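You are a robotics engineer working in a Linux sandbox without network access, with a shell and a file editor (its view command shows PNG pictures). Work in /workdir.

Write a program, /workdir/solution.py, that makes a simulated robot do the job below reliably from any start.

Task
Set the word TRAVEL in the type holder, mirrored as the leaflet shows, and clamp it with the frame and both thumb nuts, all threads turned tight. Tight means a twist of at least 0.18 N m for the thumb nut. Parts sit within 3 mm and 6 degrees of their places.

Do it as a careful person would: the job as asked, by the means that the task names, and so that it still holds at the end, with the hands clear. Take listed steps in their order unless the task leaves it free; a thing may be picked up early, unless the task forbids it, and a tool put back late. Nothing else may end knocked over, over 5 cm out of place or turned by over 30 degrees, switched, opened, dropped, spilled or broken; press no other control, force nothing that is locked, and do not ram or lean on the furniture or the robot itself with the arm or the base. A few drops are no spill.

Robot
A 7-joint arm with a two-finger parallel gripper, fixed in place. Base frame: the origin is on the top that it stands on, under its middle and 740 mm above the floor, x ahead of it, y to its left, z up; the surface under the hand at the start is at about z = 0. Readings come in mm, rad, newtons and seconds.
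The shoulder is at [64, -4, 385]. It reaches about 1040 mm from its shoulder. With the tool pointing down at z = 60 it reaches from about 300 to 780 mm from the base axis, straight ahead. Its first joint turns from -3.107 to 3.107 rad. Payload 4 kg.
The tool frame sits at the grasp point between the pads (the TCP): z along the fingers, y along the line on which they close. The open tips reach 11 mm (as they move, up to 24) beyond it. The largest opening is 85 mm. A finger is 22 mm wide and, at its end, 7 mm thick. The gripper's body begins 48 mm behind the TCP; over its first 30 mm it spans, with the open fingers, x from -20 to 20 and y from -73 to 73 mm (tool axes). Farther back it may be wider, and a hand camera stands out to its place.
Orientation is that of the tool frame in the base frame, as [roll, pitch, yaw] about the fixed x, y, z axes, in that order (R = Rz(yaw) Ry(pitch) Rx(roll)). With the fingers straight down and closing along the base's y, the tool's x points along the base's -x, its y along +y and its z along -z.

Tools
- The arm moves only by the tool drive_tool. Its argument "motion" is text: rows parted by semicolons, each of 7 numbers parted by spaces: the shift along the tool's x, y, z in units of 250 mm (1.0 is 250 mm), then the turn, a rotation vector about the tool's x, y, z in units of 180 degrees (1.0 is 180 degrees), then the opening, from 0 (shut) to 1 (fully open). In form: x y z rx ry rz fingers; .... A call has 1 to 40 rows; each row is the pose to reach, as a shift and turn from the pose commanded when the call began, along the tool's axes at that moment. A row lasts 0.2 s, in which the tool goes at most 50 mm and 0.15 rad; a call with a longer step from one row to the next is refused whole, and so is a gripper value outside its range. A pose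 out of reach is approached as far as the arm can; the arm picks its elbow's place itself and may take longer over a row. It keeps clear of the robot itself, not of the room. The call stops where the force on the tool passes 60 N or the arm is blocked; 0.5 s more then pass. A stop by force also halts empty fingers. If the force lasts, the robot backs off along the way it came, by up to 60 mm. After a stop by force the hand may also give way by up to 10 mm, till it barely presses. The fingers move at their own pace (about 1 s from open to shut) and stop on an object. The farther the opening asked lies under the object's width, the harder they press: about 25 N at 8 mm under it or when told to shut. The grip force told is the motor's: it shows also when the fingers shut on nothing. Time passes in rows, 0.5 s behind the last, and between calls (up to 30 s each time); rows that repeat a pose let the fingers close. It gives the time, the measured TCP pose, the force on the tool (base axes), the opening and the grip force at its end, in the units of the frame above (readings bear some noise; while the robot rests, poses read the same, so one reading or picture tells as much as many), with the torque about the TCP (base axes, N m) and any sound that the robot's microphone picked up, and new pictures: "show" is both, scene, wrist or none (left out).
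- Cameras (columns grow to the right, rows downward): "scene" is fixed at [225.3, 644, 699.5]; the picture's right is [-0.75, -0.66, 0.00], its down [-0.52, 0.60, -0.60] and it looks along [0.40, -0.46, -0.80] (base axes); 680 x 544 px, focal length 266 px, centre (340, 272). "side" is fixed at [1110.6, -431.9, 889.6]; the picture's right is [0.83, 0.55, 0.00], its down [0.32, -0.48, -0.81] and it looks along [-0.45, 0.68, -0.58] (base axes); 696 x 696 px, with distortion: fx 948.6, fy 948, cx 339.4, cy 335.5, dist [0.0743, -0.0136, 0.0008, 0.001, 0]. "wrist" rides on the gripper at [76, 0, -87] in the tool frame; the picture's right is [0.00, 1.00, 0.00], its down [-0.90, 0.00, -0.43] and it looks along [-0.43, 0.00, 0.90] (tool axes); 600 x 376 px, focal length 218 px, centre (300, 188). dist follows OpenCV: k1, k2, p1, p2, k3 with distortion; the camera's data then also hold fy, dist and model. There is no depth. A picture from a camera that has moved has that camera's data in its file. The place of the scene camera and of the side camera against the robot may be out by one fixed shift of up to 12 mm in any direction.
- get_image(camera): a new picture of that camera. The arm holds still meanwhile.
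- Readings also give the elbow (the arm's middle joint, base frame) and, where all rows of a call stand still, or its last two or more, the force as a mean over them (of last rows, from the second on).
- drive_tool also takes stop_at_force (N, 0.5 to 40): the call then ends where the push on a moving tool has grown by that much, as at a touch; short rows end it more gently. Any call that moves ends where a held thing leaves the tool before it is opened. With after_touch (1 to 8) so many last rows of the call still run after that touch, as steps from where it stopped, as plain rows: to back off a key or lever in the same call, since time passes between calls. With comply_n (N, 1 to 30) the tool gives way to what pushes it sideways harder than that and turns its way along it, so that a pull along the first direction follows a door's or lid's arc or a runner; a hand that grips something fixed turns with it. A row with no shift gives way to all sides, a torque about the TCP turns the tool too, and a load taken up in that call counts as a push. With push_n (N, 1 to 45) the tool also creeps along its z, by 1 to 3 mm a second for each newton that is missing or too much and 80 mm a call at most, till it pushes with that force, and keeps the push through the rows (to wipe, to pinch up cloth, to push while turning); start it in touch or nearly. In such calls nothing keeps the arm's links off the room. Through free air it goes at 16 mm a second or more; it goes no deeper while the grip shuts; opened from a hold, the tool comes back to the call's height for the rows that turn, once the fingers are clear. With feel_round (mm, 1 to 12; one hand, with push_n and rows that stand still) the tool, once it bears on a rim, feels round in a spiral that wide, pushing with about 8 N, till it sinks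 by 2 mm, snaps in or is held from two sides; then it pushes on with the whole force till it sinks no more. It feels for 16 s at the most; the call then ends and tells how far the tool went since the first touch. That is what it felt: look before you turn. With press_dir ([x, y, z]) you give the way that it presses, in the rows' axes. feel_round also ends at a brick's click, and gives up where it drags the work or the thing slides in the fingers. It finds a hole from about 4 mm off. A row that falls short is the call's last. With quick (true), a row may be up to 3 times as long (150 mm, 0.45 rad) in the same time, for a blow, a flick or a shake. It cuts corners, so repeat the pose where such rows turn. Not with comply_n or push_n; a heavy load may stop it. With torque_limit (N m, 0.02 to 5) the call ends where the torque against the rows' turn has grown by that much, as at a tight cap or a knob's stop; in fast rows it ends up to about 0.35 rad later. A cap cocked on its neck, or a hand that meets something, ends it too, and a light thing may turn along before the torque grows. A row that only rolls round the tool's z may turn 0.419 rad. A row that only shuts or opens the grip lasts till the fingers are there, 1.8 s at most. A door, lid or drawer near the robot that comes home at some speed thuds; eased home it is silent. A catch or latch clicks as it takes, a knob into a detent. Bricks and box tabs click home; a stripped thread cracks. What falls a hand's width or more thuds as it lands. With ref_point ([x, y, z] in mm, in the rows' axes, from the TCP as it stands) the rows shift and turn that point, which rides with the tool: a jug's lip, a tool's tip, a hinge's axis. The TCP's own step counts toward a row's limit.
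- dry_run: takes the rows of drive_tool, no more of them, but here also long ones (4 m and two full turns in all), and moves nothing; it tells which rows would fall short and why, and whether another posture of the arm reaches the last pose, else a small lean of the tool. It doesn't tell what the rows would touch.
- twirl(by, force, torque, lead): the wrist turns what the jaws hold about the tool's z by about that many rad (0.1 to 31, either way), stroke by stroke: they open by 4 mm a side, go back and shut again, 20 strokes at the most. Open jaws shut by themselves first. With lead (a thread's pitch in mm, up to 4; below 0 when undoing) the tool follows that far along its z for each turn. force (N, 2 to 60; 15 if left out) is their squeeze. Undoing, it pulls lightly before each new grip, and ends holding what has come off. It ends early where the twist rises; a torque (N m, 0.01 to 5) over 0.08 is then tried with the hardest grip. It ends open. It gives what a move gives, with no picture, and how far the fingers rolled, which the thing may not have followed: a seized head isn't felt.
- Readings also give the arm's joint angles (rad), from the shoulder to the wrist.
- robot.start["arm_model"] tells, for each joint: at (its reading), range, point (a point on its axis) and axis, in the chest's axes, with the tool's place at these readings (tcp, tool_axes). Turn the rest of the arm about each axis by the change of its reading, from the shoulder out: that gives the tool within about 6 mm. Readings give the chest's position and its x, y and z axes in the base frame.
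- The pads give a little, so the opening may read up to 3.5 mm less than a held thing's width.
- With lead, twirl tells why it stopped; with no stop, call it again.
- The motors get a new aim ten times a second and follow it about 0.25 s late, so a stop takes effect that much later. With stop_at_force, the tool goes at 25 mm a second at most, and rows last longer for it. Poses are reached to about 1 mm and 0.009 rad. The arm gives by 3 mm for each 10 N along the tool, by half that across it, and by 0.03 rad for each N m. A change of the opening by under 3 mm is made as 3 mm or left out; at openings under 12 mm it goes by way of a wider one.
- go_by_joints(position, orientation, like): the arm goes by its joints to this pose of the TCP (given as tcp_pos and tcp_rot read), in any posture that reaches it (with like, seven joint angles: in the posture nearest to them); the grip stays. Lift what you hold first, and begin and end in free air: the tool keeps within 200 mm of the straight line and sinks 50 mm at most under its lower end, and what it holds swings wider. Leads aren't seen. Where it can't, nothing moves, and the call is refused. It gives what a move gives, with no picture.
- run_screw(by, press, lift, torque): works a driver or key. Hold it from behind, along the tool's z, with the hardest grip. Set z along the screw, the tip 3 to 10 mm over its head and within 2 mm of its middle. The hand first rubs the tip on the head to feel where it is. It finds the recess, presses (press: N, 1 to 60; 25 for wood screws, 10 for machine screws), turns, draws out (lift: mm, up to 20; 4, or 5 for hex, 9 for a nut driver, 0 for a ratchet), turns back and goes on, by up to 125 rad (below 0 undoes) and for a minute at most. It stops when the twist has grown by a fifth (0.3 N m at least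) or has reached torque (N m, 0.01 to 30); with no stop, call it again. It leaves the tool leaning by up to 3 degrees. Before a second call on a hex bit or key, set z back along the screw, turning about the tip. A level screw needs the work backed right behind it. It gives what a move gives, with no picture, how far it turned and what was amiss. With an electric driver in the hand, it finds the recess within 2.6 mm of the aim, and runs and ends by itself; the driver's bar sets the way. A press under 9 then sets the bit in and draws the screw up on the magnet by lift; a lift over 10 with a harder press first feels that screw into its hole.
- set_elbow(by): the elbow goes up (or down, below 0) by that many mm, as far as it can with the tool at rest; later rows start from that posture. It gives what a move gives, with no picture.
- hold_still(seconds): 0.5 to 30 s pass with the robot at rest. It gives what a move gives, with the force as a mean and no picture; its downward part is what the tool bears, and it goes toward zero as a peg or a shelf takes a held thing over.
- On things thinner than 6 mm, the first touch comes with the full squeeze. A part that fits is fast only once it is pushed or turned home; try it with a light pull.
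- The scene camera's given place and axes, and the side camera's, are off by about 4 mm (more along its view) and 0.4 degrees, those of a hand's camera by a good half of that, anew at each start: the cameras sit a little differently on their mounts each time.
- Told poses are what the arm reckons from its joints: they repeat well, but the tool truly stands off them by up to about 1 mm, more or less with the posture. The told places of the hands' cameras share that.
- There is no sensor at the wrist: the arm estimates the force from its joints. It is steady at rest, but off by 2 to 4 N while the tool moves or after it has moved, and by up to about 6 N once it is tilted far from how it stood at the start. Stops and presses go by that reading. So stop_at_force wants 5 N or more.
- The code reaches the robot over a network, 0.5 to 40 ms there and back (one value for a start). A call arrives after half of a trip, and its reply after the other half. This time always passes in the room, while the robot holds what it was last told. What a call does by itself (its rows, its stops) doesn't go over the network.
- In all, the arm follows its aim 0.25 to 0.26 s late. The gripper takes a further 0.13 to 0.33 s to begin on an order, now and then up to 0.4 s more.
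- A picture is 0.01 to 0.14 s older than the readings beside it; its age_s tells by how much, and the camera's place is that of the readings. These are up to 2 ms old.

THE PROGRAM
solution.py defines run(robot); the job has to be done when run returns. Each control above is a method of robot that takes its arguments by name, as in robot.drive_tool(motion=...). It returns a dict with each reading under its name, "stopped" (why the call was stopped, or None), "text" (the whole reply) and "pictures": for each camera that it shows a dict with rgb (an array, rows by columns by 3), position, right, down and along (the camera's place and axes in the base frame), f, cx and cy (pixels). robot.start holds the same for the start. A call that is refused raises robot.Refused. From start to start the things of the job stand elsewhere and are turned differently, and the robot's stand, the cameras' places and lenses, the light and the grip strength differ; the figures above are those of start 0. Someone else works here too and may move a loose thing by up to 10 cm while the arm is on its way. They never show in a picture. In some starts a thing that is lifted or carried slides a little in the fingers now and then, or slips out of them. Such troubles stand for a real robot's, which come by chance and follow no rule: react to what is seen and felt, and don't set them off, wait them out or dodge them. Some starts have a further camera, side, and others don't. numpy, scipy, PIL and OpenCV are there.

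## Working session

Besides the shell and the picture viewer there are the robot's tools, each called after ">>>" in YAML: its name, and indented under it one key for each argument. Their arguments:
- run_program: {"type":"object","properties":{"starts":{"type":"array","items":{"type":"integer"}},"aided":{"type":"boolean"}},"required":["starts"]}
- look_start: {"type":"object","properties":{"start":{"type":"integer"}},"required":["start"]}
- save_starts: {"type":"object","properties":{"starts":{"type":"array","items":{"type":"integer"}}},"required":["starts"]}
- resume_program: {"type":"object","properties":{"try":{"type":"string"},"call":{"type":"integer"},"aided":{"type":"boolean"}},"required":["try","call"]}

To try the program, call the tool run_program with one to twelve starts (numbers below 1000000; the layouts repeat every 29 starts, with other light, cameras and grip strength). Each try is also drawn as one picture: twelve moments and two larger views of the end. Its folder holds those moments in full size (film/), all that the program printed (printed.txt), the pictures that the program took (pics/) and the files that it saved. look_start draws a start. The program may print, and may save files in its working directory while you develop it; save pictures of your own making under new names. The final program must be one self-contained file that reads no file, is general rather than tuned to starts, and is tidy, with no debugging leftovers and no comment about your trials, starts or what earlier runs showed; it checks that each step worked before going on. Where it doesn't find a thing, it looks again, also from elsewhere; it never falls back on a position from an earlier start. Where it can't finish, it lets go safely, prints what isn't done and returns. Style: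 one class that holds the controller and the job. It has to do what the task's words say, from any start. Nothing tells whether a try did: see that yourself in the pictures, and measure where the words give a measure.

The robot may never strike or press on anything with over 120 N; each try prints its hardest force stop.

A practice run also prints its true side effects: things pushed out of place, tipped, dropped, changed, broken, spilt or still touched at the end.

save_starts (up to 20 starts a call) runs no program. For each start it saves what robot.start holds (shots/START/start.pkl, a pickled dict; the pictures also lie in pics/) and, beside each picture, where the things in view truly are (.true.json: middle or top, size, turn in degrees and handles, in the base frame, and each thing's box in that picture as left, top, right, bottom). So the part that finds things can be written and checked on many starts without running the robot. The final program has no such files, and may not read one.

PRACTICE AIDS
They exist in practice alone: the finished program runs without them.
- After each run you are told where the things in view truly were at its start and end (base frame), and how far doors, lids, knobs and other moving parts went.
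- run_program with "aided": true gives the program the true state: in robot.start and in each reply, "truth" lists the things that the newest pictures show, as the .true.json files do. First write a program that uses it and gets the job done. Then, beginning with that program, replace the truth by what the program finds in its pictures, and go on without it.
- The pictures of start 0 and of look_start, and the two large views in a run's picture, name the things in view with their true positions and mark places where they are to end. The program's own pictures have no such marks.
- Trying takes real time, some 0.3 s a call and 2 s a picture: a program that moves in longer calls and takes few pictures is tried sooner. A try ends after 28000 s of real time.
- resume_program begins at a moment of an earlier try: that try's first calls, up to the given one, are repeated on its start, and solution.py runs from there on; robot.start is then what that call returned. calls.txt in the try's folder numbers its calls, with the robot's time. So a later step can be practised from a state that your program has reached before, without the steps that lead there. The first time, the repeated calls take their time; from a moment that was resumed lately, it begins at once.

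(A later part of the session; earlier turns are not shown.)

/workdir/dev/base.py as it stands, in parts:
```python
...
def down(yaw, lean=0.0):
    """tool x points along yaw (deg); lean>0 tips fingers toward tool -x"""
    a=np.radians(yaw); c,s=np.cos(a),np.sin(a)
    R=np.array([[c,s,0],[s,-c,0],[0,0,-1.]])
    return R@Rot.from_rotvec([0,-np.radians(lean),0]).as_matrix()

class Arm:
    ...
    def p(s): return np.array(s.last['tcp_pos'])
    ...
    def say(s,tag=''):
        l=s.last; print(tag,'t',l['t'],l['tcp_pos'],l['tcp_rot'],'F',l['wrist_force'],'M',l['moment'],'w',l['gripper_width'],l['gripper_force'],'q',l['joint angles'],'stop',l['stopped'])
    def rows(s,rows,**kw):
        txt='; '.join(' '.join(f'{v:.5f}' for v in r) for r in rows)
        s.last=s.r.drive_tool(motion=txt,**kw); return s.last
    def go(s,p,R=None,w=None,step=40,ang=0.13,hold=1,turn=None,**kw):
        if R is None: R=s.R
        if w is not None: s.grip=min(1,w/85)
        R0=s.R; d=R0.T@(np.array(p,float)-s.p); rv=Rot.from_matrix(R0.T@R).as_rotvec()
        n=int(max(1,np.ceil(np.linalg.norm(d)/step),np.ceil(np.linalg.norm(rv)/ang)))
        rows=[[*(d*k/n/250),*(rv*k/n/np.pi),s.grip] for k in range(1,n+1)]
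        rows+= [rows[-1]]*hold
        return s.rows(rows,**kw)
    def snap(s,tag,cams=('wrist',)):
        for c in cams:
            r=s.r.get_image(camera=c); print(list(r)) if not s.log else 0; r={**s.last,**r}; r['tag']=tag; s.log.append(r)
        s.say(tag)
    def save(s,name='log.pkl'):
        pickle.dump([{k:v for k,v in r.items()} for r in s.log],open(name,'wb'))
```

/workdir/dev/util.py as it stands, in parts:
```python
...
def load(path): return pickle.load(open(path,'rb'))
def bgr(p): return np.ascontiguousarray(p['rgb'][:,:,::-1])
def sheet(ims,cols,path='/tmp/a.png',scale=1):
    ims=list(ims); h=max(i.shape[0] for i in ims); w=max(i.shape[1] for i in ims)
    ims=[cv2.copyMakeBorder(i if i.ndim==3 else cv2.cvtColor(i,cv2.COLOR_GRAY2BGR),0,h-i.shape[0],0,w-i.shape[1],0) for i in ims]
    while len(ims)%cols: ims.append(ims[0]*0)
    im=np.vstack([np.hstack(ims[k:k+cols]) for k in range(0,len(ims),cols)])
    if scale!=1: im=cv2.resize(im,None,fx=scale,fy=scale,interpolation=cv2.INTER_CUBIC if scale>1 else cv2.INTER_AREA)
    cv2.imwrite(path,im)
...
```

View /tmp/a.png

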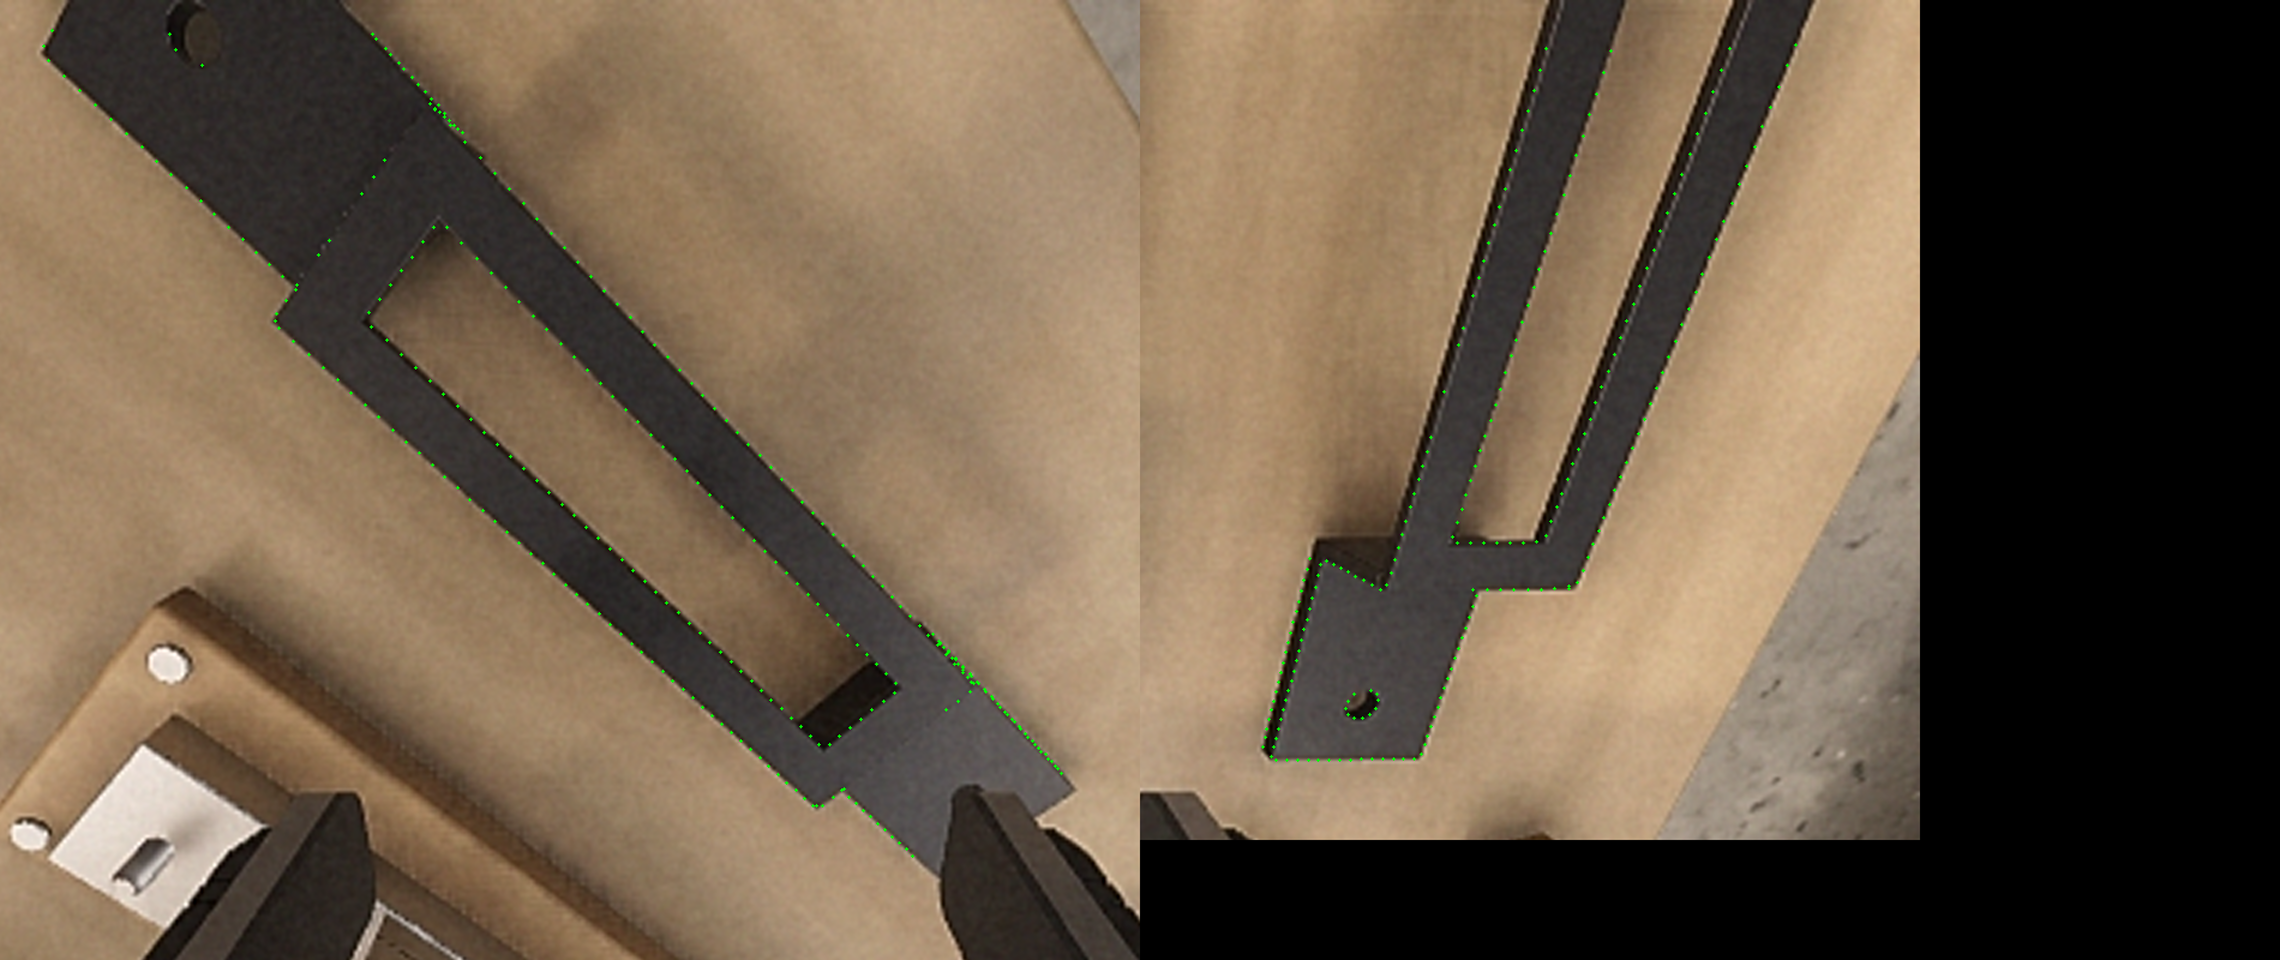

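```bash
cd /workdir
cat > dev/e2.py <<'E'
def run(robot):
    a=Arm(robot)
    H=np.array([569.2,-73.6,0.]); u=np.array([.7071,.7071,0]); n=np.array([.7071,-.7071,0])
    S=np.array([640,60,0.])
    a.go(S+[0,0,200],down(270))
    def touch(p,R,w,z0,z1,tag):
        a.go(p+[0,0,z0],R,w=w,hold=6); a.say('  above')
        a.go(p+[0,0,z1],R,step=1.5,hold=0,stop_at_force=6); a.say(tag)
        a.last=robot.hold_still(seconds=1); a.say('  rest')
        a.go(p+[0,0,z0+10],R)
    for w in (0,20,36,85): touch(np.array([680,110,0.]),down(0),w,32,0,f'table w{w}')
    a.go(H+[0,0,120],down(45),w=0)
    touch(H,down(45),0,72,40,'floor')
    touch(H,down(45),22,75,50,'block')
    a.go(H+[0,0,90],down(45),w=0)
    a.go(H+u*75+[0,0,90],down(45))
    touch(H+u*75,down(45),0,58,35,'bar')
    a.go(H+u*95+[0,0,90],down(45))
    touch(H+u*95,down(45),0,68,45,'stud')
    a.go(H+[0,0,90],down(45),w=85,hold=6)
    for d in [0,0.3,0.3,0.3,0.3,-0.3,-0.3,-0.3,-0.3,1,-1,0,0]:
        a.rows([[0,d/250,0,0,0,0,1]]); p=a.p; r=robot.get_image(camera='wrist'); a.log.append({**a.last,**r})
        c=r['pictures']['wrist']['position']
        print(d,np.round([(p-H)@u,(p-H)@n,p[2]],2),np.round([(c-H)@u,(c-H)@n,c[2]],2),a.last['tcp_rot'],a.last['joint angles'])
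    for k in range(3):
        a.last=robot.hold_still(seconds=1); a.say()
    a.save()
E
cat dev/base.py dev/e2.py > solution.py
```

```text
(no output)
```

>>> run_program:
  starts: [1]
  aided: true

```text
start 1: the program ran to its end; ended at 83 s after 67 calls; force stops 0; side effects: none; picture: runs/006_start1/film.png
truly, at the start (base frame, mm): letter t sort middle [382.0, -415.0, 12.0], turned -76.0 degrees; letter r sort middle [445.0, -47.0, 12.0], turned 71.0 degrees; letter a sort middle [291.0, -244.0, 12.0], turned 40.0 degrees; letter v sort middle [586.0, -205.0, 12.0], turned -123.0 degrees; letter e sort middle [466.0, -397.0, 8.0], turned 76.0 degrees; letter l sort middle [638.0, -247.0, 12.0], turned -114.0 degrees; clamp frame middle [702.0, -104.0, 13.0], turned 46.0 degrees; thumb nut middle [560.0, -246.0, 7.0], turned 75.0 degrees; thumb nut middle [525.0, 9.0, 7.0], turned 114.0 degrees; letter f sort middle [432.0, -207.0, 18.0], turned 45.0 degrees; letter k sort middle [511.0, -286.0, 18.0], turned 45.0 degrees; type board middle [435.0, -244.0, 5.0], turned 45.0 degrees; leaflet middle [354.0, 53.0, 133.0], turned 47.0 degrees; knobbed cover middle [191.0, -283.0, 9.0], turned -135.0 degrees
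truly, at the end (base frame, mm): letter t sort middle [382.0, -415.0, 12.0], turned -76.0 degrees; letter r sort middle [445.0, -47.0, 12.0], turned 71.0 degrees; letter a sort middle [291.0, -244.0, 12.0], turned 40.0 degrees; letter v sort middle [586.0, -205.0, 12.0], turned -123.0 degrees; letter e sort middle [466.0, -397.0, 8.0], turned 76.0 degrees; letter l sort middle [638.0, -247.0, 12.0], turned -114.0 degrees; clamp frame middle [702.0, -104.0, 13.0], turned 46.0 degrees; thumb nut middle [560.0, -246.0, 7.0], turned 75.0 degrees; thumb nut middle [525.0, 9.0, 7.0], turned 114.0 degrees; letter f sort middle [432.0, -207.0, 18.0], turned 45.0 degrees; letter k sort middle [511.0, -286.0, 18.0], turned 45.0 degrees; type board middle [435.0, -244.0, 5.0], turned 45.0 degrees; leaflet middle [354.0, 53.0, 133.0], turned 47.0 degrees; knobbed cover middle [191.0, -283.0, 9.0], turned -135.0 degrees
 -0.22, 0.29] w 0.0 28.4 q [-0.173, 1.065, -0.3, 1.349, 0.372, 0.782, 0.541] stop stopped in row 8: the force on the tool changed by as much as was asked; the commanded pose now lies on the row's line, as far along as the tool got
  rest t 65.9 [636.3, -6.8, 59.8] [-3.141, -0.004, 0.787] F [-0.8, 0.8, 1.4] M [-0.17, -0.23, 0.29] w 0.0 29.0 q [-0.173, 1.065, -0.3, 1.349, 0.372, 0.782, 0.541] stop None
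0 [ 0.35 -0.35 89.2 ] [ 75.8   -0.28 176.4 ] [3.138, 0.0, 0.784] [-0.326, 0.918, -0.304, 1.606, 0.391, 0.675, 0.613]
0.3 [ 0.35 -0.35 89.2 ] [ 75.8   -0.28 176.4 ] [3.138, 0.0, 0.784] [-0.326, 0.918, -0.304, 1.607, 0.391, 0.675, 0.613]
0.3 [ 0.35 -0.35 89.2 ] [ 75.8   -0.28 176.4 ] [3.138, 0.0, 0.784] [-0.326, 0.918, -0.304, 1.607, 0.391, 0.675, 0.613]
0.3 [ 0.35 -0.35 89.2 ] [ 75.8   -0.28 176.4 ] [3.138, 0.0, 0.784] [-0.326, 0.918, -0.304, 1.607, 0.391, 0.675, 0.613]
0.3 [ 0.71  0.71 89.1 ] [7.644e+01 7.000e-02 1.764e+02] [3.138, 0.0, 0.784] [-0.326, 0.92, -0.304, 1.602, 0.391, 0.677, 0.613]
-0.3 [ 0.71  0.71 89.1 ] [7.644e+01 7.000e-02 1.764e+02] [3.138, 0.0, 0.784] [-0.326, 0.92, -0.304, 1.602, 0.391, 0.677, 0.613]
-0.3 [ 0.71  0.71 89.2 ] [7.644e+01 7.000e-02 1.764e+02] [3.138, 0.0, 0.784] [-0.326, 0.92, -0.304, 1.602, 0.391, 0.677, 0.613]
-0.3 [ 3.50e-01 -7.00e-02  8.93e+01] [ 75.94  -0.57 176.4 ] [3.138, 0.0, 0.784] [-0.326, 0.918, -0.302, 1.607, 0.391, 0.675, 0.613]
-0.3 [ 0.42 -0.14 89.3 ] [ 76.01  -0.49 176.4 ] [3.138, 0.0, 0.784] [-0.326, 0.918, -0.302, 1.606, 0.391, 0.675, 0.613]
1 [ 0.64  0.64 89.2 ] [7.658e+01 7.000e-02 1.764e+02] [3.138, 0.0, 0.784] [-0.326, 0.92, -0.304, 1.602, 0.391, 0.677, 0.613]
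-1 [ 0.28 -0.14 90.  ] [ 76.15  -0.64 177.3 ] [3.138, 0.0, 0.784] [-0.328, 0.916, -0.304, 1.606, 0.391, 0.677, 0.613]
0 [ 3.50e-01 -7.00e-02  9.01e+01] [ 76.23  -0.57 177.3 ] [3.138, 0.0, 0.784] [-0.328, 0.916, -0.304, 1.606, 0.391, 0.677, 0.613]
0 [ 0.28 -0.14 90.  ] [ 76.23  -0.57 177.3 ] [3.138, 0.0, 0.784] [-0.328, 0.916, -0.304, 1.606, 0.391, 0.677, 0.613]
 t 80.2 [569.3, -73.3, 90.1] [3.138, 0.0, 0.784] F [0.0, -0.5, -1.1] M [0.15, 0.06, -0.03] w 85.0 0.0 q [-0.328, 0.916, -0.304, 1.606, 0.391, 0.677, 0.613] stop None
 t 81.7 [569.3, -73.3, 90.1] [3.138, 0.0, 0.784] F [0.0, -0.5, -1.0] M [0.16, 0.06, -0.03] w 85.0 0.0 q [-0.328, 0.916, -0.304, 1.606, 0.391, 0.677, 0.613] stop None
 t 83.2 [569.3, -73.3, 90.1] [3.138, 0.0, 0.784] F [0.0, -0.5, -1.1] M [0.16, 0.05, -0.03] w 85.0 0.1 q [-0.328, 0.916, -0.304, 1.606, 0.389, 0.677, 0.613] stop None
```

```bash
cd /workdir; cut -c1-135 $(ls -d runs/* | tail -1)/printed.txt | grep -v above | head -20
```

```text
table w0 t 10.0 [679.9, 109.9, 24.3] [-3.138, 0.0, -0.002] F [-0.7, 0.1, 0.9] M [-0.11, -0.11, -0.04] w 0.0 29.3 q [0.117, 1.203, -0.12
  rest t 11.5 [680.0, 109.9, 24.3] [-3.138, 0.0, -0.002] F [-0.5, 0.1, 0.6] M [-0.1, -0.12, -0.04] w 0.0 29.6 q [0.117, 1.203, -0.124, 
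table w20 t 16.8 [680.5, 109.5, 24.4] [3.14, 0.002, -0.005] F [-0.9, 1.0, 1.1] M [-0.17, -0.1, 0.11] w 19.9 0.1 q [0.122, 1.204, -0.119
  rest t 18.3 [680.6, 109.5, 24.4] [3.138, 0.0, -0.005] F [-0.8, 1.1, 0.8] M [-0.17, -0.1, 0.11] w 19.9 0.1 q [0.122, 1.204, -0.117, 1.
table w36 t 23.7 [680.5, 110.3, 23.1] [3.141, 0.0, -0.003] F [-1.0, 1.0, 1.4] M [-0.04, -0.12, 0.1] w 36.0 0.1 q [0.122, 1.206, -0.117,
  rest t 25.2 [680.6, 110.3, 23.1] [3.141, 0.0, -0.003] F [-0.7, 1.1, 1.1] M [-0.04, -0.11, 0.1] w 36.0 0.0 q [0.122, 1.206, -0.117, 1.
table w85 t 31.9 [680.6, 110.0, 11.1] [-3.141, 0.0, 0.005] F [-1.4, 1.0, 2.3] M [-0.14, -0.09, 0.14] w 84.7 0.2 q [0.124, 1.227, -0.115
  rest t 33.4 [680.7, 110.1, 11.1] [-3.141, 0.0, 0.005] F [-0.9, 1.0, 1.9] M [-0.16, -0.09, 0.12] w 84.7 0.1 q [0.124, 1.227, -0.115, 1
floor t 41.2 [569.6, -73.9, 59.5] [3.141, -0.002, 0.789] F [-0.1, 0.3, 2.3] M [-0.06, -0.09, 0.16] w 0.0 28.9 q [-0.325, 0.976, -0.295,
  rest t 42.8 [569.7, -73.7, 59.5] [3.141, -0.002, 0.789] F [0.2, 0.5, 2.0] M [-0.05, -0.1, 0.17] w 0.0 28.9 q [-0.325, 0.976, -0.295, 
block t 48.0 [569.3, -74.1, 66.3] [-3.138, 0.0, 0.789] F [-1.2, 0.8, 3.1] M [0.12, 0.0, 0.28] w 22.0 0.0 q [-0.33, 0.965, -0.302, 1.6, 
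  rest t 49.5 [569.4, -74.1, 66.3] [-3.138, 0.0, 0.789] F [-1.0, 0.6, 2.8] M [0.12, 0.01, 0.28] w 22.0 0.1 q [-0.33, 0.965, -0.302, 1.6
bar t 57.0 [622.7, -20.8, 48.2] [3.141, -0.003, 0.789] F [0.1, 0.5, 1.3] M [-0.15, -0.06, 0.02] w 0.0 28.8 q [-0.201, 1.065, -0.295, 1.
  rest t 58.5 [622.9, -20.8, 48.2] [3.141, -0.003, 0.789] F [0.3, 0.4, 1.3] M [-0.15, -0.05, 0.03] w 0.0 29.5 q [-0.201, 1.065, -0.295,
stud t 64.4 [636.1, -6.9, 59.8] [-3.14, -0.004, 0.787] F [-1.1, 0.8, 1.8] M [-0.18, -0.22, 0.29] w 0.0 28.4 q [-0.173, 1.065, -0.3, 1.3
  rest t 65.9 [636.3, -6.8, 59.8] [-3.141, -0.004, 0.787] F [-0.8, 0.8, 1.4] M [-0.17, -0.23, 0.29] w 0.0 29.0 q [-0.173, 1.065, -0.3, 
0 [ 0.35 -0.35 89.2 ] [ 75.8   -0.28 176.4 ] [3.138, 0.0, 0.784] [-0.326, 0.918, -0.304, 1.606, 0.391, 0.675, 0.613]
0.3 [ 0.35 -0.35 89.2 ] [ 75.8   -0.28 176.4 ] [3.138, 0.0, 0.784] [-0.326, 0.918, -0.304, 1.607, 0.391, 0.675, 0.613]
0.3 [ 0.35 -0.35 89.2 ] [ 75.8   -0.28 176.4 ] [3.138, 0.0, 0.784] [-0.326, 0.918, -0.304, 1.607, 0.391, 0.675, 0.613]
0.3 [ 0.35 -0.35 89.2 ] [ 75.8   -0.28 176.4 ] [3.138, 0.0, 0.784] [-0.326, 0.918, -0.304, 1.607, 0.391, 0.675, 0.613]
```

```bash
cd /workdir
cat > dev/e3.py <<'E'
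def run(robot):
    a=Arm(robot)
    H=np.array([569.2,-73.6,0.]); u=np.array([.7071,.7071,0]); v=np.array([-.7071,.7071,0]); Z=np.array([0,0,1.])
    def rel(tag):
        l=a.last; d=a.p-H; F=np.array(l['wrist_force']); print(tag,l['t'],np.round([d@u,d@v,d[2]],2),'F',np.round([F@u,F@v,F[2]],1),'w',l['gripper_width'],l['gripper_force'],l['tcp_rot'],(l['stopped'] or '')[:40])
    S=np.array([586,-205,0.]); R=down(-123); S=S-4*R[:,0]
    a.go(S+Z*200,R,w=32); a.go(S+Z*60,R); a.snap('pre'); a.go(S+Z*32.3,R,step=15,hold=2); a.snap('at')
    a.go(a.p,R,w=0,hold=3); a.snap('grip')
    a.go(S+Z*110,R); a.snap('lift')
    R=down(-40); a.go(H+Z*110,R); R=down(45); a.go(H+Z*110,R); a.snap('over')
    for dy in (0,.7,1.4,2.1,-.7,-1.4,-2.1):
        P=H+v*dy
        a.go(P+Z*78,R,hold=2); rel(f'{dy} hover'); a.snap(f'hover{dy}')
        a.go(P+Z*68,R,step=2,hold=0,stop_at_force=6); rel('  down'); a.snap('in')
        a.go(a.p+Z*15,R)
    for dy in (1.5,-2.5):
        P=H+v*dy
        a.go(P+Z*76,R,hold=2); rel(f'{dy} hover')
        a.rows([[0,0,0,0,0,0,0]]*10,push_n=8,feel_round=3); rel('  feel'); print(a.last['text']); a.snap('felt')
        a.go(a.p+Z*15,R)
    a.save()
E
cat dev/base.py dev/e3.py | sed 's/^        s.say(tag)$//' > solution.py
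```

```text
(no output)
```

>>> run_program:
  starts: [1]
  aided: true

```text
start 1: the program ran to its end; ended at 70 s after 55 calls; force stops 0; side effects: type v is still touched; picture: runs/007_start1/film.png
truly, at the start (base frame, mm): letter t sort middle [382.0, -415.0, 12.0], turned -76.0 degrees; letter r sort middle [445.0, -47.0, 12.0], turned 71.0 degrees; letter a sort middle [291.0, -244.0, 12.0], turned 40.0 degrees; letter v sort middle [586.0, -205.0, 12.0], turned -123.0 degrees; letter e sort middle [466.0, -397.0, 8.0], turned 76.0 degrees; letter l sort middle [638.0, -247.0, 12.0], turned -114.0 degrees; clamp frame middle [702.0, -104.0, 13.0], turned 46.0 degrees; thumb nut middle [560.0, -246.0, 7.0], turned 75.0 degrees; thumb nut middle [525.0, 9.0, 7.0], turned 114.0 degrees; letter f sort middle [432.0, -207.0, 18.0], turned 45.0 degrees; letter k sort middle [511.0, -286.0, 18.0], turned 45.0 degrees; type board middle [435.0, -244.0, 5.0], turned 45.0 degrees; leaflet middle [354.0, 53.0, 133.0], turned 47.0 degrees; knobbed cover middle [191.0, -283.0, 9.0], turned -135.0 degrees
truly, at the end (base frame, mm): letter t sort middle [382.0, -415.0, 12.0], turned -76.0 degrees; letter r sort middle [445.0, -47.0, 12.0], turned 71.0 degrees; letter a sort middle [291.0, -244.0, 12.0], turned 40.0 degrees; letter v sort middle [570.0, -72.0, 58.0], turned 45.0 degrees; letter e sort middle [466.0, -397.0, 8.0], turned 76.0 degrees; letter l sort middle [638.0, -247.0, 12.0], turned -114.0 degrees; clamp frame middle [702.0, -104.0, 13.0], turned 46.0 degrees; thumb nut middle [560.0, -246.0, 7.0], turned 75.0 degrees; thumb nut middle [525.0, 9.0, 7.0], turned 114.0 degrees; letter f sort middle [432.0,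 -207.0, 18.0], turned 45.0 degrees; letter k sort middle [511.0, -286.0, 18.0], turned 45.0 degrees; type board middle [435.0, -244.0, 5.0], turned 45.0 degrees; leaflet middle [354.0, 53.0, 133.0], turned 47.0 degrees; knobbed cover middle [191.0, -283.0, 9.0], turned -135.0 degrees
] F [ 0.9 -1.8  0.5] w 19.9 35.5 [3.14, -0.002, 0.786] 
1.4 hover 22.5 [-0.    1.13 77.9 ] F [0.1 0.4 0.3] w 19.9 35.6 [3.141, -0.002, 0.786] 
  down 24.0 [-0.42 -0.28 68.8 ] F [-0.6 -3.3  1.8] w 19.9 35.4 [-3.14, 0.002, 0.784] 
2.1 hover 26.1 [ 0.21  1.63 78.1 ] F [-0.5  0.8  1.1] w 19.9 35.9 [-3.14, 0.003, 0.784] 
  down 27.8 [-0.92  0.07 69.5 ] F [ 0.4 -2.7  1.2] w 19.9 36.0 [3.129, -0.002, 0.786] 
-0.7 hover 29.9 [ 0.42 -0.99 78.2 ] F [ 0.1  1.7 -0.6] w 19.9 35.6 [-3.14, -0.003, 0.786] 
  down 31.6 [ 0.   -0.71 67.9 ] F [0.3 1.6 1.1] w 19.9 36.3 [3.14, 0.004, 0.785] 
-1.4 hover 33.7 [ 0.42 -1.56 77.7 ] F [ 0.8  1.6 -0.1] w 19.9 36.2 [3.138, 0.004, 0.785] 
  down 35.2 [ 0.28 -0.85 67.9 ] F [0.3 2.4 0.1] w 19.9 35.8 [-3.138, -0.004, 0.787] 
-2.1 hover 37.3 [ 0.14 -1.7  77.9 ] F [ 1.6  2.5 -0.1] w 19.9 35.3 [-3.138, -0.005, 0.787] 
  down 38.6 [ 0.85 -1.98 76.2 ] F [-0.1  3.3  1.3] w 19.9 35.5 [-3.136, -0.003, 0.785] stopped in row 4: the force on the tool 
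1.5 hover 40.7 [ 0.78  0.92 76.4 ] F [ 0.3 -0.4  1.9] w 19.9 34.8 [3.14, 0.004, 0.784] 
  feel 58.8 [-1.91 -0.64 66.1 ] F [-2.7 -4.9  8.2] w 19.9 36.1 [3.141, 0.0, 0.808] 
t: 58.8
tcp_pos: [568.3, -75.4, 66.1]
tcp_rot: [3.141, 0.0, 0.808]
wrist_force: [1.6, -5.4, 8.2]
mean force: [0.69, -0.62, 7.2]
moment: [-0.19, 0.05, -0.01]
gripper_width: 19.9
gripper_force: 36.1
joint angles: [-0.365, 0.974, -0.358, 1.606, 0.496, 0.653, 0.559]
elbow: [382.0, -128.9, 623.1]
joints allow a turn about the tool's z of: [4.887, -2.967]
the tool went since the first touch: [-0.9, -1.3, 0.0]
chest position: [-0.0, -0.0, 384.8]
chest axes: [[1.0, 0.0, 0.0001], [0.0, 1.0, 0.0], [-0.0001, 0.0, 1.0]]
-2.5 hover 60.9 [-1.06 -1.06 74.3 ] F [-0.6  3.3 -0.2] w 19.9 35.6 [-3.136, 0.003, 0.784] 
  feel 69.0 [-1.63 -0.07 66.4 ] F [ 0.4  0.6 -0.4] w 19.9 36.0 [3.121, -0.005, 0.782] stopped in row 10: it sank and bears aga
t: 69.0
tcp_pos: [568.1, -74.8, 66.4]
tcp_rot: [3.121, -0.005, 0.782]
wrist_force: [-0.2, 0.7, -0.4]
mean force: [-1.53, 2.61, 7.3]
moment: [-0.06, -0.1, -0.01]
gripper_width: 19.9
gripper_force: 36.0
joint angles: [-0.346, 0.96, -0.332, 1.63, 0.494, 0.618, 0.524]
elbow: [381.0, -121.9, 628.0]
joints allow a turn about the tool's z of: [4.887, -2.967]
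the tool went since the first touch: [-1.4, -0.2, 0.4]
chest position: [-0.0, -0.0, 384.8]
chest axes: [[1.0, 0.0, 0.0], [0.0, 1.0, 0.0], [0.0, 0.0, 1.0]]
stopped in row 10: it sank and bears again, or is held from two sides; the commanded pose is now the measured one
```

```bash
cd /workdir; D=$(ls -d runs/* | tail -1); head -16 $D/printed.txt | cut -c1-160; python - <<E
import sys; sys.path.insert(0,'dev')
from util import *
L=load('$D/log.pkl')
sheet([bgr(L[i]['pictures']['wrist'])[130:290,210:390] for i in (0,1,2,3,4,5,6,12)],4,'/tmp/a.png',2.5)
E
```

```text
['stopped', 'text', 'taken', 'truth', 'pictures']
0 hover 15.1 [ 0.14  0.42 78.6 ] F [ 0.3  0.4 -2. ] w 19.9 36.1 [-3.14, -0.002, 0.785] 
  down 16.8 [ 0.28 -0.28 67.7 ] F [-0.2  0.4  0.5] w 19.9 36.0 [3.141, -0.002, 0.784] 
0.7 hover 18.9 [ 0.14  0.71 77.7 ] F [-0.7  0.1 -0.1] w 19.9 35.5 [3.141, -0.002, 0.786] 
  down 20.4 [ 0.14 -0.14 68.9 ] F [ 0.9 -1.8  0.5] w 19.9 35.5 [3.14, -0.002, 0.786] 
1.4 hover 22.5 [-0.    1.13 77.9 ] F [0.1 0.4 0.3] w 19.9 35.6 [3.141, -0.002, 0.786] 
  down 24.0 [-0.42 -0.28 68.8 ] F [-0.6 -3.3  1.8] w 19.9 35.4 [-3.14, 0.002, 0.784] 
2.1 hover 26.1 [ 0.21  1.63 78.1 ] F [-0.5  0.8  1.1] w 19.9 35.9 [-3.14, 0.003, 0.784] 
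  down 27.8 [-0.92  0.07 69.5 ] F [ 0.4 -2.7  1.2] w 19.9 36.0 [3.129, -0.002, 0.786] 
-0.7 hover 29.9 [ 0.42 -0.99 78.2 ] F [ 0.1  1.7 -0.6] w 19.9 35.6 [-3.14, -0.003, 0.786] 
  down 31.6 [ 0.   -0.71 67.9 ] F [0.3 1.6 1.1] w 19.9 36.3 [3.14, 0.004, 0.785] 
-1.4 hover 33.7 [ 0.42 -1.56 77.7 ] F [ 0.8  1.6 -0.1] w 19.9 36.2 [3.138, 0.004, 0.785] 
  down 35.2 [ 0.28 -0.85 67.9 ] F [0.3 2.4 0.1] w 19.9 35.8 [-3.138, -0.004, 0.787] 
-2.1 hover 37.3 [ 0.14 -1.7  77.9 ] F [ 1.6  2.5 -0.1] w 19.9 35.3 [-3.138, -0.005, 0.787] 
  down 38.6 [ 0.85 -1.98 76.2 ] F [-0.1  3.3  1.3] w 19.9 35.5 [-3.136, -0.003, 0.785] stopped in row 4: the force on the tool 
1.5 hover 40.7 [ 0.78  0.92 76.4 ] F [ 0.3 -0.4  1.9] w 19.9 34.8 [3.14, 0.004, 0.784] 
```

View /tmp/a.png

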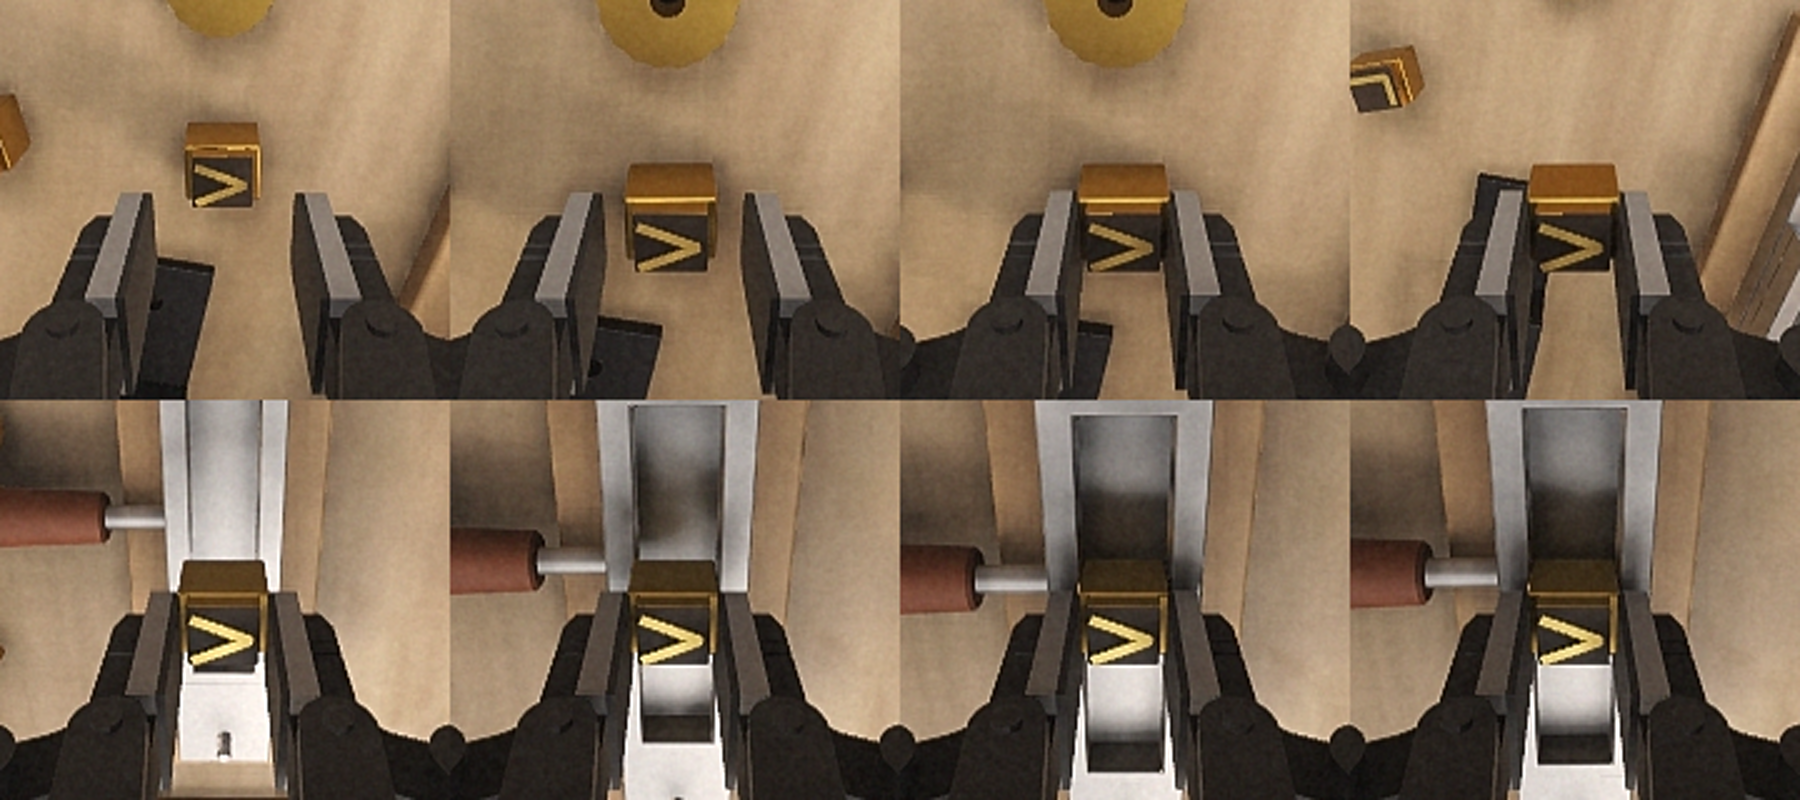

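```bash
cd /workdir
cat > dev/e4.py <<'E'
def run(robot):
    a=Arm(robot)
    H=np.array([569.2,-73.6,0.]); u=np.array([.7071,.7071,0]); v=np.array([-.7071,.7071,0]); Z=np.array([0,0,1.])
    def rel(tag):
        l=a.last; d=a.p-H; F=np.array(l['wrist_force']); print(tag,l['t'],np.round([d@u,d@v,d[2]],2),'F',np.round([F@u,F@v,F[2]],1),'M',l['moment'],'w',l['gripper_width'],l['gripper_force'],l['tcp_rot'],l['joint angles'][6],(l['stopped'] or '')[:240])
    S=np.array([701.8,-104,0.]); R=down(-60)
    a.go(S+Z*200,R,w=52); R=down(45.6); a.go(S+Z*80,R); a.snap('pre'); a.go(S+Z*42.6,R,step=15,hold=2)
    a.go(a.p,R,w=0,hold=3); a.snap('grip'); rel('grip')
    a.go(S+Z*110,R); a.snap('lift')
    R=down(45); a.go(H+Z*110,R); a.snap('over')
    for dx,dy in ((1.5,0),(0,1.5),(2.5,0),(0,0)):
        a.go(H+Z*84+u*dx+v*dy,R,hold=2); rel('hover'); a.snap('hover')
        a.go(H+Z*62+u*dx+v*dy,R,step=2,hold=0,stop_at_force=6); rel('  down'); a.snap('in')
        if dx or dy: a.go(a.p+Z*18,R)
    a.go(a.p,R,w=48,hold=2); a.go(H+Z*110,R); a.snap('placed')
    for k,(N,yaw) in zip((1,-1),(([560,-246,0.],-10),([525,9,0.],-45))):
        N=np.array(N); R=down(yaw)
        a.go(N+Z*100,R,w=38); a.go(N+Z*27,R,step=20,hold=2); a.go(a.p,R,w=0,hold=3); rel('grip nut'); a.snap('nut')
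        a.go(N+Z*100,R); P=H+k*u*95; R=down(0); a.go(P+Z*100,R); a.go(P+Z*68,R,hold=2); rel('hover'); a.snap('nuthover')
        a.go(P+Z*55,R,step=1.5,hold=0,stop_at_force=6); rel('  down'); a.snap('nutdown')
        for i in range(4):
            a.last=robot.twirl(by=25,force=15,torque=0.3,lead=1.0); rel('twirl'); print([x for x in a.last['text'].split('\n')[10:] if 'chest' not in x]); a.snap('tw')
            if a.last['stopped']: break
        a.grip=a.last['gripper_width']/85
        a.go(a.p+Z*50,a.R); a.snap('done')
    a.save()
E
cat dev/base.py dev/e4.py | sed 's/^        s.say(tag)$//' > solution.py
```

```text
(no output)
```

>>> run_program:
  starts: [1]
  aided: true

```text
start 1: the program ran to its end; ended at 241 s after 64 calls; force stops 1, the hardest at 67 N; side effects: none; picture: runs/008_start1/film.png
truly, at the start (base frame, mm): letter t sort middle [382.0, -415.0, 12.0], turned -76.0 degrees; letter r sort middle [445.0, -47.0, 12.0], turned 71.0 degrees; letter a sort middle [291.0, -244.0, 12.0], turned 40.0 degrees; letter v sort middle [586.0, -205.0, 12.0], turned -123.0 degrees; letter e sort middle [466.0, -397.0, 8.0], turned 76.0 degrees; letter l sort middle [638.0, -247.0, 12.0], turned -114.0 degrees; clamp frame middle [702.0, -104.0, 13.0], turned 46.0 degrees; thumb nut middle [560.0, -246.0, 7.0], turned 75.0 degrees; thumb nut middle [525.0, 9.0, 7.0], turned 114.0 degrees; letter f sort middle [432.0, -207.0, 18.0], turned 45.0 degrees; letter k sort middle [511.0, -286.0, 18.0], turned 45.0 degrees; type board middle [435.0, -244.0, 5.0], turned 45.0 degrees; leaflet middle [354.0, 53.0, 133.0], turned 47.0 degrees; knobbed cover middle [191.0, -283.0, 9.0], turned -135.0 degrees
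truly, at the end (base frame, mm): letter t sort middle [382.0, -415.0, 12.0], turned -76.0 degrees; letter r sort middle [445.0, -47.0, 12.0], turned 71.0 degrees; letter a sort middle [291.0, -244.0, 12.0], turned 40.0 degrees; letter v sort middle [586.0, -205.0, 12.0], turned -123.0 degrees; letter e sort middle [466.0, -397.0, 8.0], turned 76.0 degrees; letter l sort middle [638.0, -247.0, 12.0], turned -114.0 degrees; clamp frame middle [568.0, -75.0, 37.0], turned 45.0 degrees; thumb nut middle [636.0, -7.0, 36.0], turned 74.0 degrees; thumb nut middle [525.0, 9.0, 7.0], turned 114.0 degrees; letter f sort middle [432.0, -207.0, 18.0], turned 45.0 degrees; type board middle [435.0, -244.0, 5.0], turned 45.0 degrees; letter k sort middle [511.0, -286.0, 18.0], turned 45.0 degrees; leaflet middle [354.0, 53.0, 133.0], turned 47.0 degrees; knobbed cover middle [191.0, -283.0, 9.0], turned -135.0 degrees; stud box middle [134.0, -226.0, 10.0], turned -135.0 degrees; cufflink pad middle [78.0, -170.0, 13.0], turned -135.0 degrees
002, 0.786] 0.675 
  down 25.8 [ 2.97 -0.28 81.1 ] F [-0.1  0.1 -2.2] M [-0.16, -0.12, -0.02] w 36.0 36.2 [-3.141, 0.002, 0.786] 0.675 stopped in row 5: the force on the tool changed by as much as was asked; the commanded pose now lies on the row's line, as far along as the tool got
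hover 27.9 [ 0.71  0.71 83.6 ] F [-0.3  1.3 -2.9] M [0.09, -0.24, 0.1] w 36.0 36.6 [-3.141, 0.0, 0.786] 0.677 
  down 30.6 [ 0.14 -0.42 69.1 ] F [ 0.6  1.7 -0.9] M [-0.04, -0.36, 0.07] w 36.0 36.2 [-3.141, 0.0, 0.786] 0.674 stopped in row 11: the force on the tool changed by as much as was asked; the commanded pose now lies on the row's line, as far along as the tool got
grip nut 38.6 [-128.83 -115.96   27.9 ] F [1.3 1.7 0.6] M [-0.45, 0.11, 0.09] w 25.9 35.6 [-3.138, -0.003, -0.169] 0.265 
hover 43.1 [94.19 -0.42 67.6 ] F [-0.6  0.8  0.9] M [0.05, -0.14, 0.12] w 25.9 36.2 [3.141, 0.002, 0.002] -0.01 
  down 45.0 [94.54 -0.49 63.  ] F [-1.3  1.3  2.5] M [0.07, -0.27, 0.24] w 25.5 36.2 [-3.138, 0.002, 0.002] -0.007 stopped in row 7: the force on the tool changed by as much as was asked; the commanded pose now lies on the row's line, as far along as the tool got
twirl 108.8 [94.47 -0.14 61.2 ] F [-0.2  0.5 -0.4] M [0.09, -0.16, 0.22] w 38.8 0.1 [3.131, -0.004, 2.96] -2.733 
['fingers rolled: 15.882', 'strokes: 6']
twirl 169.1 [94.54 -0.64 60.3 ] F [0.1 0.4 0.7] M [0.16, -0.03, 0.13] w 38.5 0.1 [3.126, 0.0, 2.953] -2.733 
['fingers rolled: 12.566', 'strokes: 5']
twirl 223.9 [94.47 -0.57 58.6 ] F [ 0.1  0.5 -0.9] M [0.02, -0.17, 0.04] w 38.5 0.1 [3.138, 0.017, -2.119] -1.684 the twist at the wrist rose to the torque asked for
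['fingers rolled: 8.762', 'strokes: 5', 'stopped: the twist at the wrist rose to the torque asked for']
grip nut 230.9 [29.06 86.76 45.1 ] F [1.1 1.2 0.5] M [-0.28, -0.03, 0.15] w 0.0 28.8 [3.141, -0.002, -0.785] -0.609 
hover 235.3 [-94.61   0.99  68.7 ] F [-0.4  0.3  0.5] M [-0.02, -0.15, 0.17] w 0.0 29.2 [-3.14, 0.0, -0.002] 0.197 
  down 237.6 [-94.68   0.35  60.2 ] F [0.5 0.4 1.3] M [-0.08, -0.04, 0.2] w 0.0 28.4 [-3.14, 0.0, -0.002] 0.197 stopped in row 9: the force on the tool changed by as much as was asked; the commanded pose now lies on the row's line, as far along as the tool got
twirl 239.7 [-94.75   0.42  60.2 ] F [0.6 0.3 1.1] M [-0.09, -0.03, 0.21] w 0.0 29.2 [-3.14, 0.0, -0.002] 0.197 the jaws are shut, and hold nothing
['stops so far: 1, the hardest at 67 N', 'fingers rolled: 0.0', 'strokes: 0', 'stopped: the jaws are shut, and hold nothing']
```

```bash
cd /workdir; D=$(ls -d runs/* | tail -1); head -17 $D/printed.txt | cut -c1-330; python - <<E
import sys; sys.path.insert(0,'dev')
from util import *
L=load('$D/log.pkl'); print([(i,r['tag']) for i,r in enumerate(L)])
sheet([bgr(L[i]['pictures']['wrist'])[0:376,200:400] for i in (2,4,10,11,12,13,14,15,len(L)-1)],9,'/tmp/a.png',1.1)
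E
```

```text
['stopped', 'text', 'taken', 'truth', 'pictures']
grip 11.2 [  72.48 -115.05   42.3 ] F [-0.4  0.1 -0.2] M [-0.13, -0.07, -0.02] w 36.0 36.1 [-3.14, 0.005, 0.791] 0.812 
hover 15.1 [ 1.34 -0.35 83.7 ] F [ 0.2  0.1 -4. ] M [-0.05, 0.14, 0.05] w 36.0 35.7 [-3.136, -0.004, 0.784] 0.682 
  down 17.6 [ 1.77 -0.35 69.1 ] F [ 0.1  0.2 -1.8] M [-0.05, -0.22, 0.11] w 36.0 36.0 [3.14, 0.0, 0.784] 0.67 stopped in row 10: the force on the tool changed by as much as was asked; the commanded pose now lies on the row's line, as far along as the tool got
hover 19.7 [-0.42  1.84 83.7 ] F [ 1.6 -0.4 -1.7] M [-0.09, 0.14, 0.16] w 36.0 36.0 [3.14, 0.0, 0.784] 0.674 
  down 22.2 [-0.14  0.71 69.1 ] F [ 1.8 -1.2 -1.3] M [0.0, -0.13, 0.19] w 36.0 35.8 [3.14, 0.0, 0.786] 0.67 stopped in row 10: the force on the tool changed by as much as was asked; the commanded pose now lies on the row's line, as far along as the tool got
hover 24.3 [ 2.97 -0.28 84.7 ] F [-0.6  0.8 -3.3] M [-0.25, -0.26, -0.05] w 36.0 36.0 [-3.141, 0.002, 0.786] 0.675 
  down 25.8 [ 2.97 -0.28 81.1 ] F [-0.1  0.1 -2.2] M [-0.16, -0.12, -0.02] w 36.0 36.2 [-3.141, 0.002, 0.786] 0.675 stopped in row 5: the force on the tool changed by as much as was asked; the commanded pose now lies on the row's line, as far along as the tool got
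hover 27.9 [ 0.71  0.71 83.6 ] F [-0.3  1.3 -2.9] M [0.09, -0.24, 0.1] w 36.0 36.6 [-3.141, 0.0, 0.786] 0.677 
  down 30.6 [ 0.14 -0.42 69.1 ] F [ 0.6  1.7 -0.9] M [-0.04, -0.36, 0.07] w 36.0 36.2 [-3.141, 0.0, 0.786] 0.674 stopped in row 11: the force on the tool changed by as much as was asked; the commanded pose now lies on the row's line, as far along as the tool got
grip nut 38.6 [-128.83 -115.96   27.9 ] F [1.3 1.7 0.6] M [-0.45, 0.11, 0.09] w 25.9 35.6 [-3.138, -0.003, -0.169] 0.265 
hover 43.1 [94.19 -0.42 67.6 ] F [-0.6  0.8  0.9] M [0.05, -0.14, 0.12] w 25.9 36.2 [3.141, 0.002, 0.002] -0.01 
  down 45.0 [94.54 -0.49 63.  ] F [-1.3  1.3  2.5] M [0.07, -0.27, 0.24] w 25.5 36.2 [-3.138, 0.002, 0.002] -0.007 stopped in row 7: the force on the tool changed by as much as was asked; the commanded pose now lies on the row's line, as far along as the tool got
twirl 108.8 [94.47 -0.14 61.2 ] F [-0.2  0.5 -0.4] M [0.09, -0.16, 0.22] w 38.8 0.1 [3.131, -0.004, 2.96] -2.733 
['fingers rolled: 15.882', 'strokes: 6']
twirl 169.1 [94.54 -0.64 60.3 ] F [0.1 0.4 0.7] M [0.16, -0.03, 0.13] w 38.5 0.1 [3.126, 0.0, 2.953] -2.733 
['fingers rolled: 12.566', 'strokes: 5']
[(0, 'pre'), (1, 'grip'), (2, 'lift'), (3, 'over'), (4, 'hover'), (5, 'in'), (6, 'hover'), (7, 'in'), (8, 'hover'), (9, 'in'), (10, 'hover'), (11, 'in'), (12, 'placed'), (13, 'nut'), (14, 'nuthover'), (15, 'nutdown'), (16, 'tw'), (17, 'tw'), (18, 'tw'), (19, 'done'), (20, 'nut'), (21, 'nuthover'), (22, 'nutdown'), (23, 'tw'), (24, 'done')]
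```

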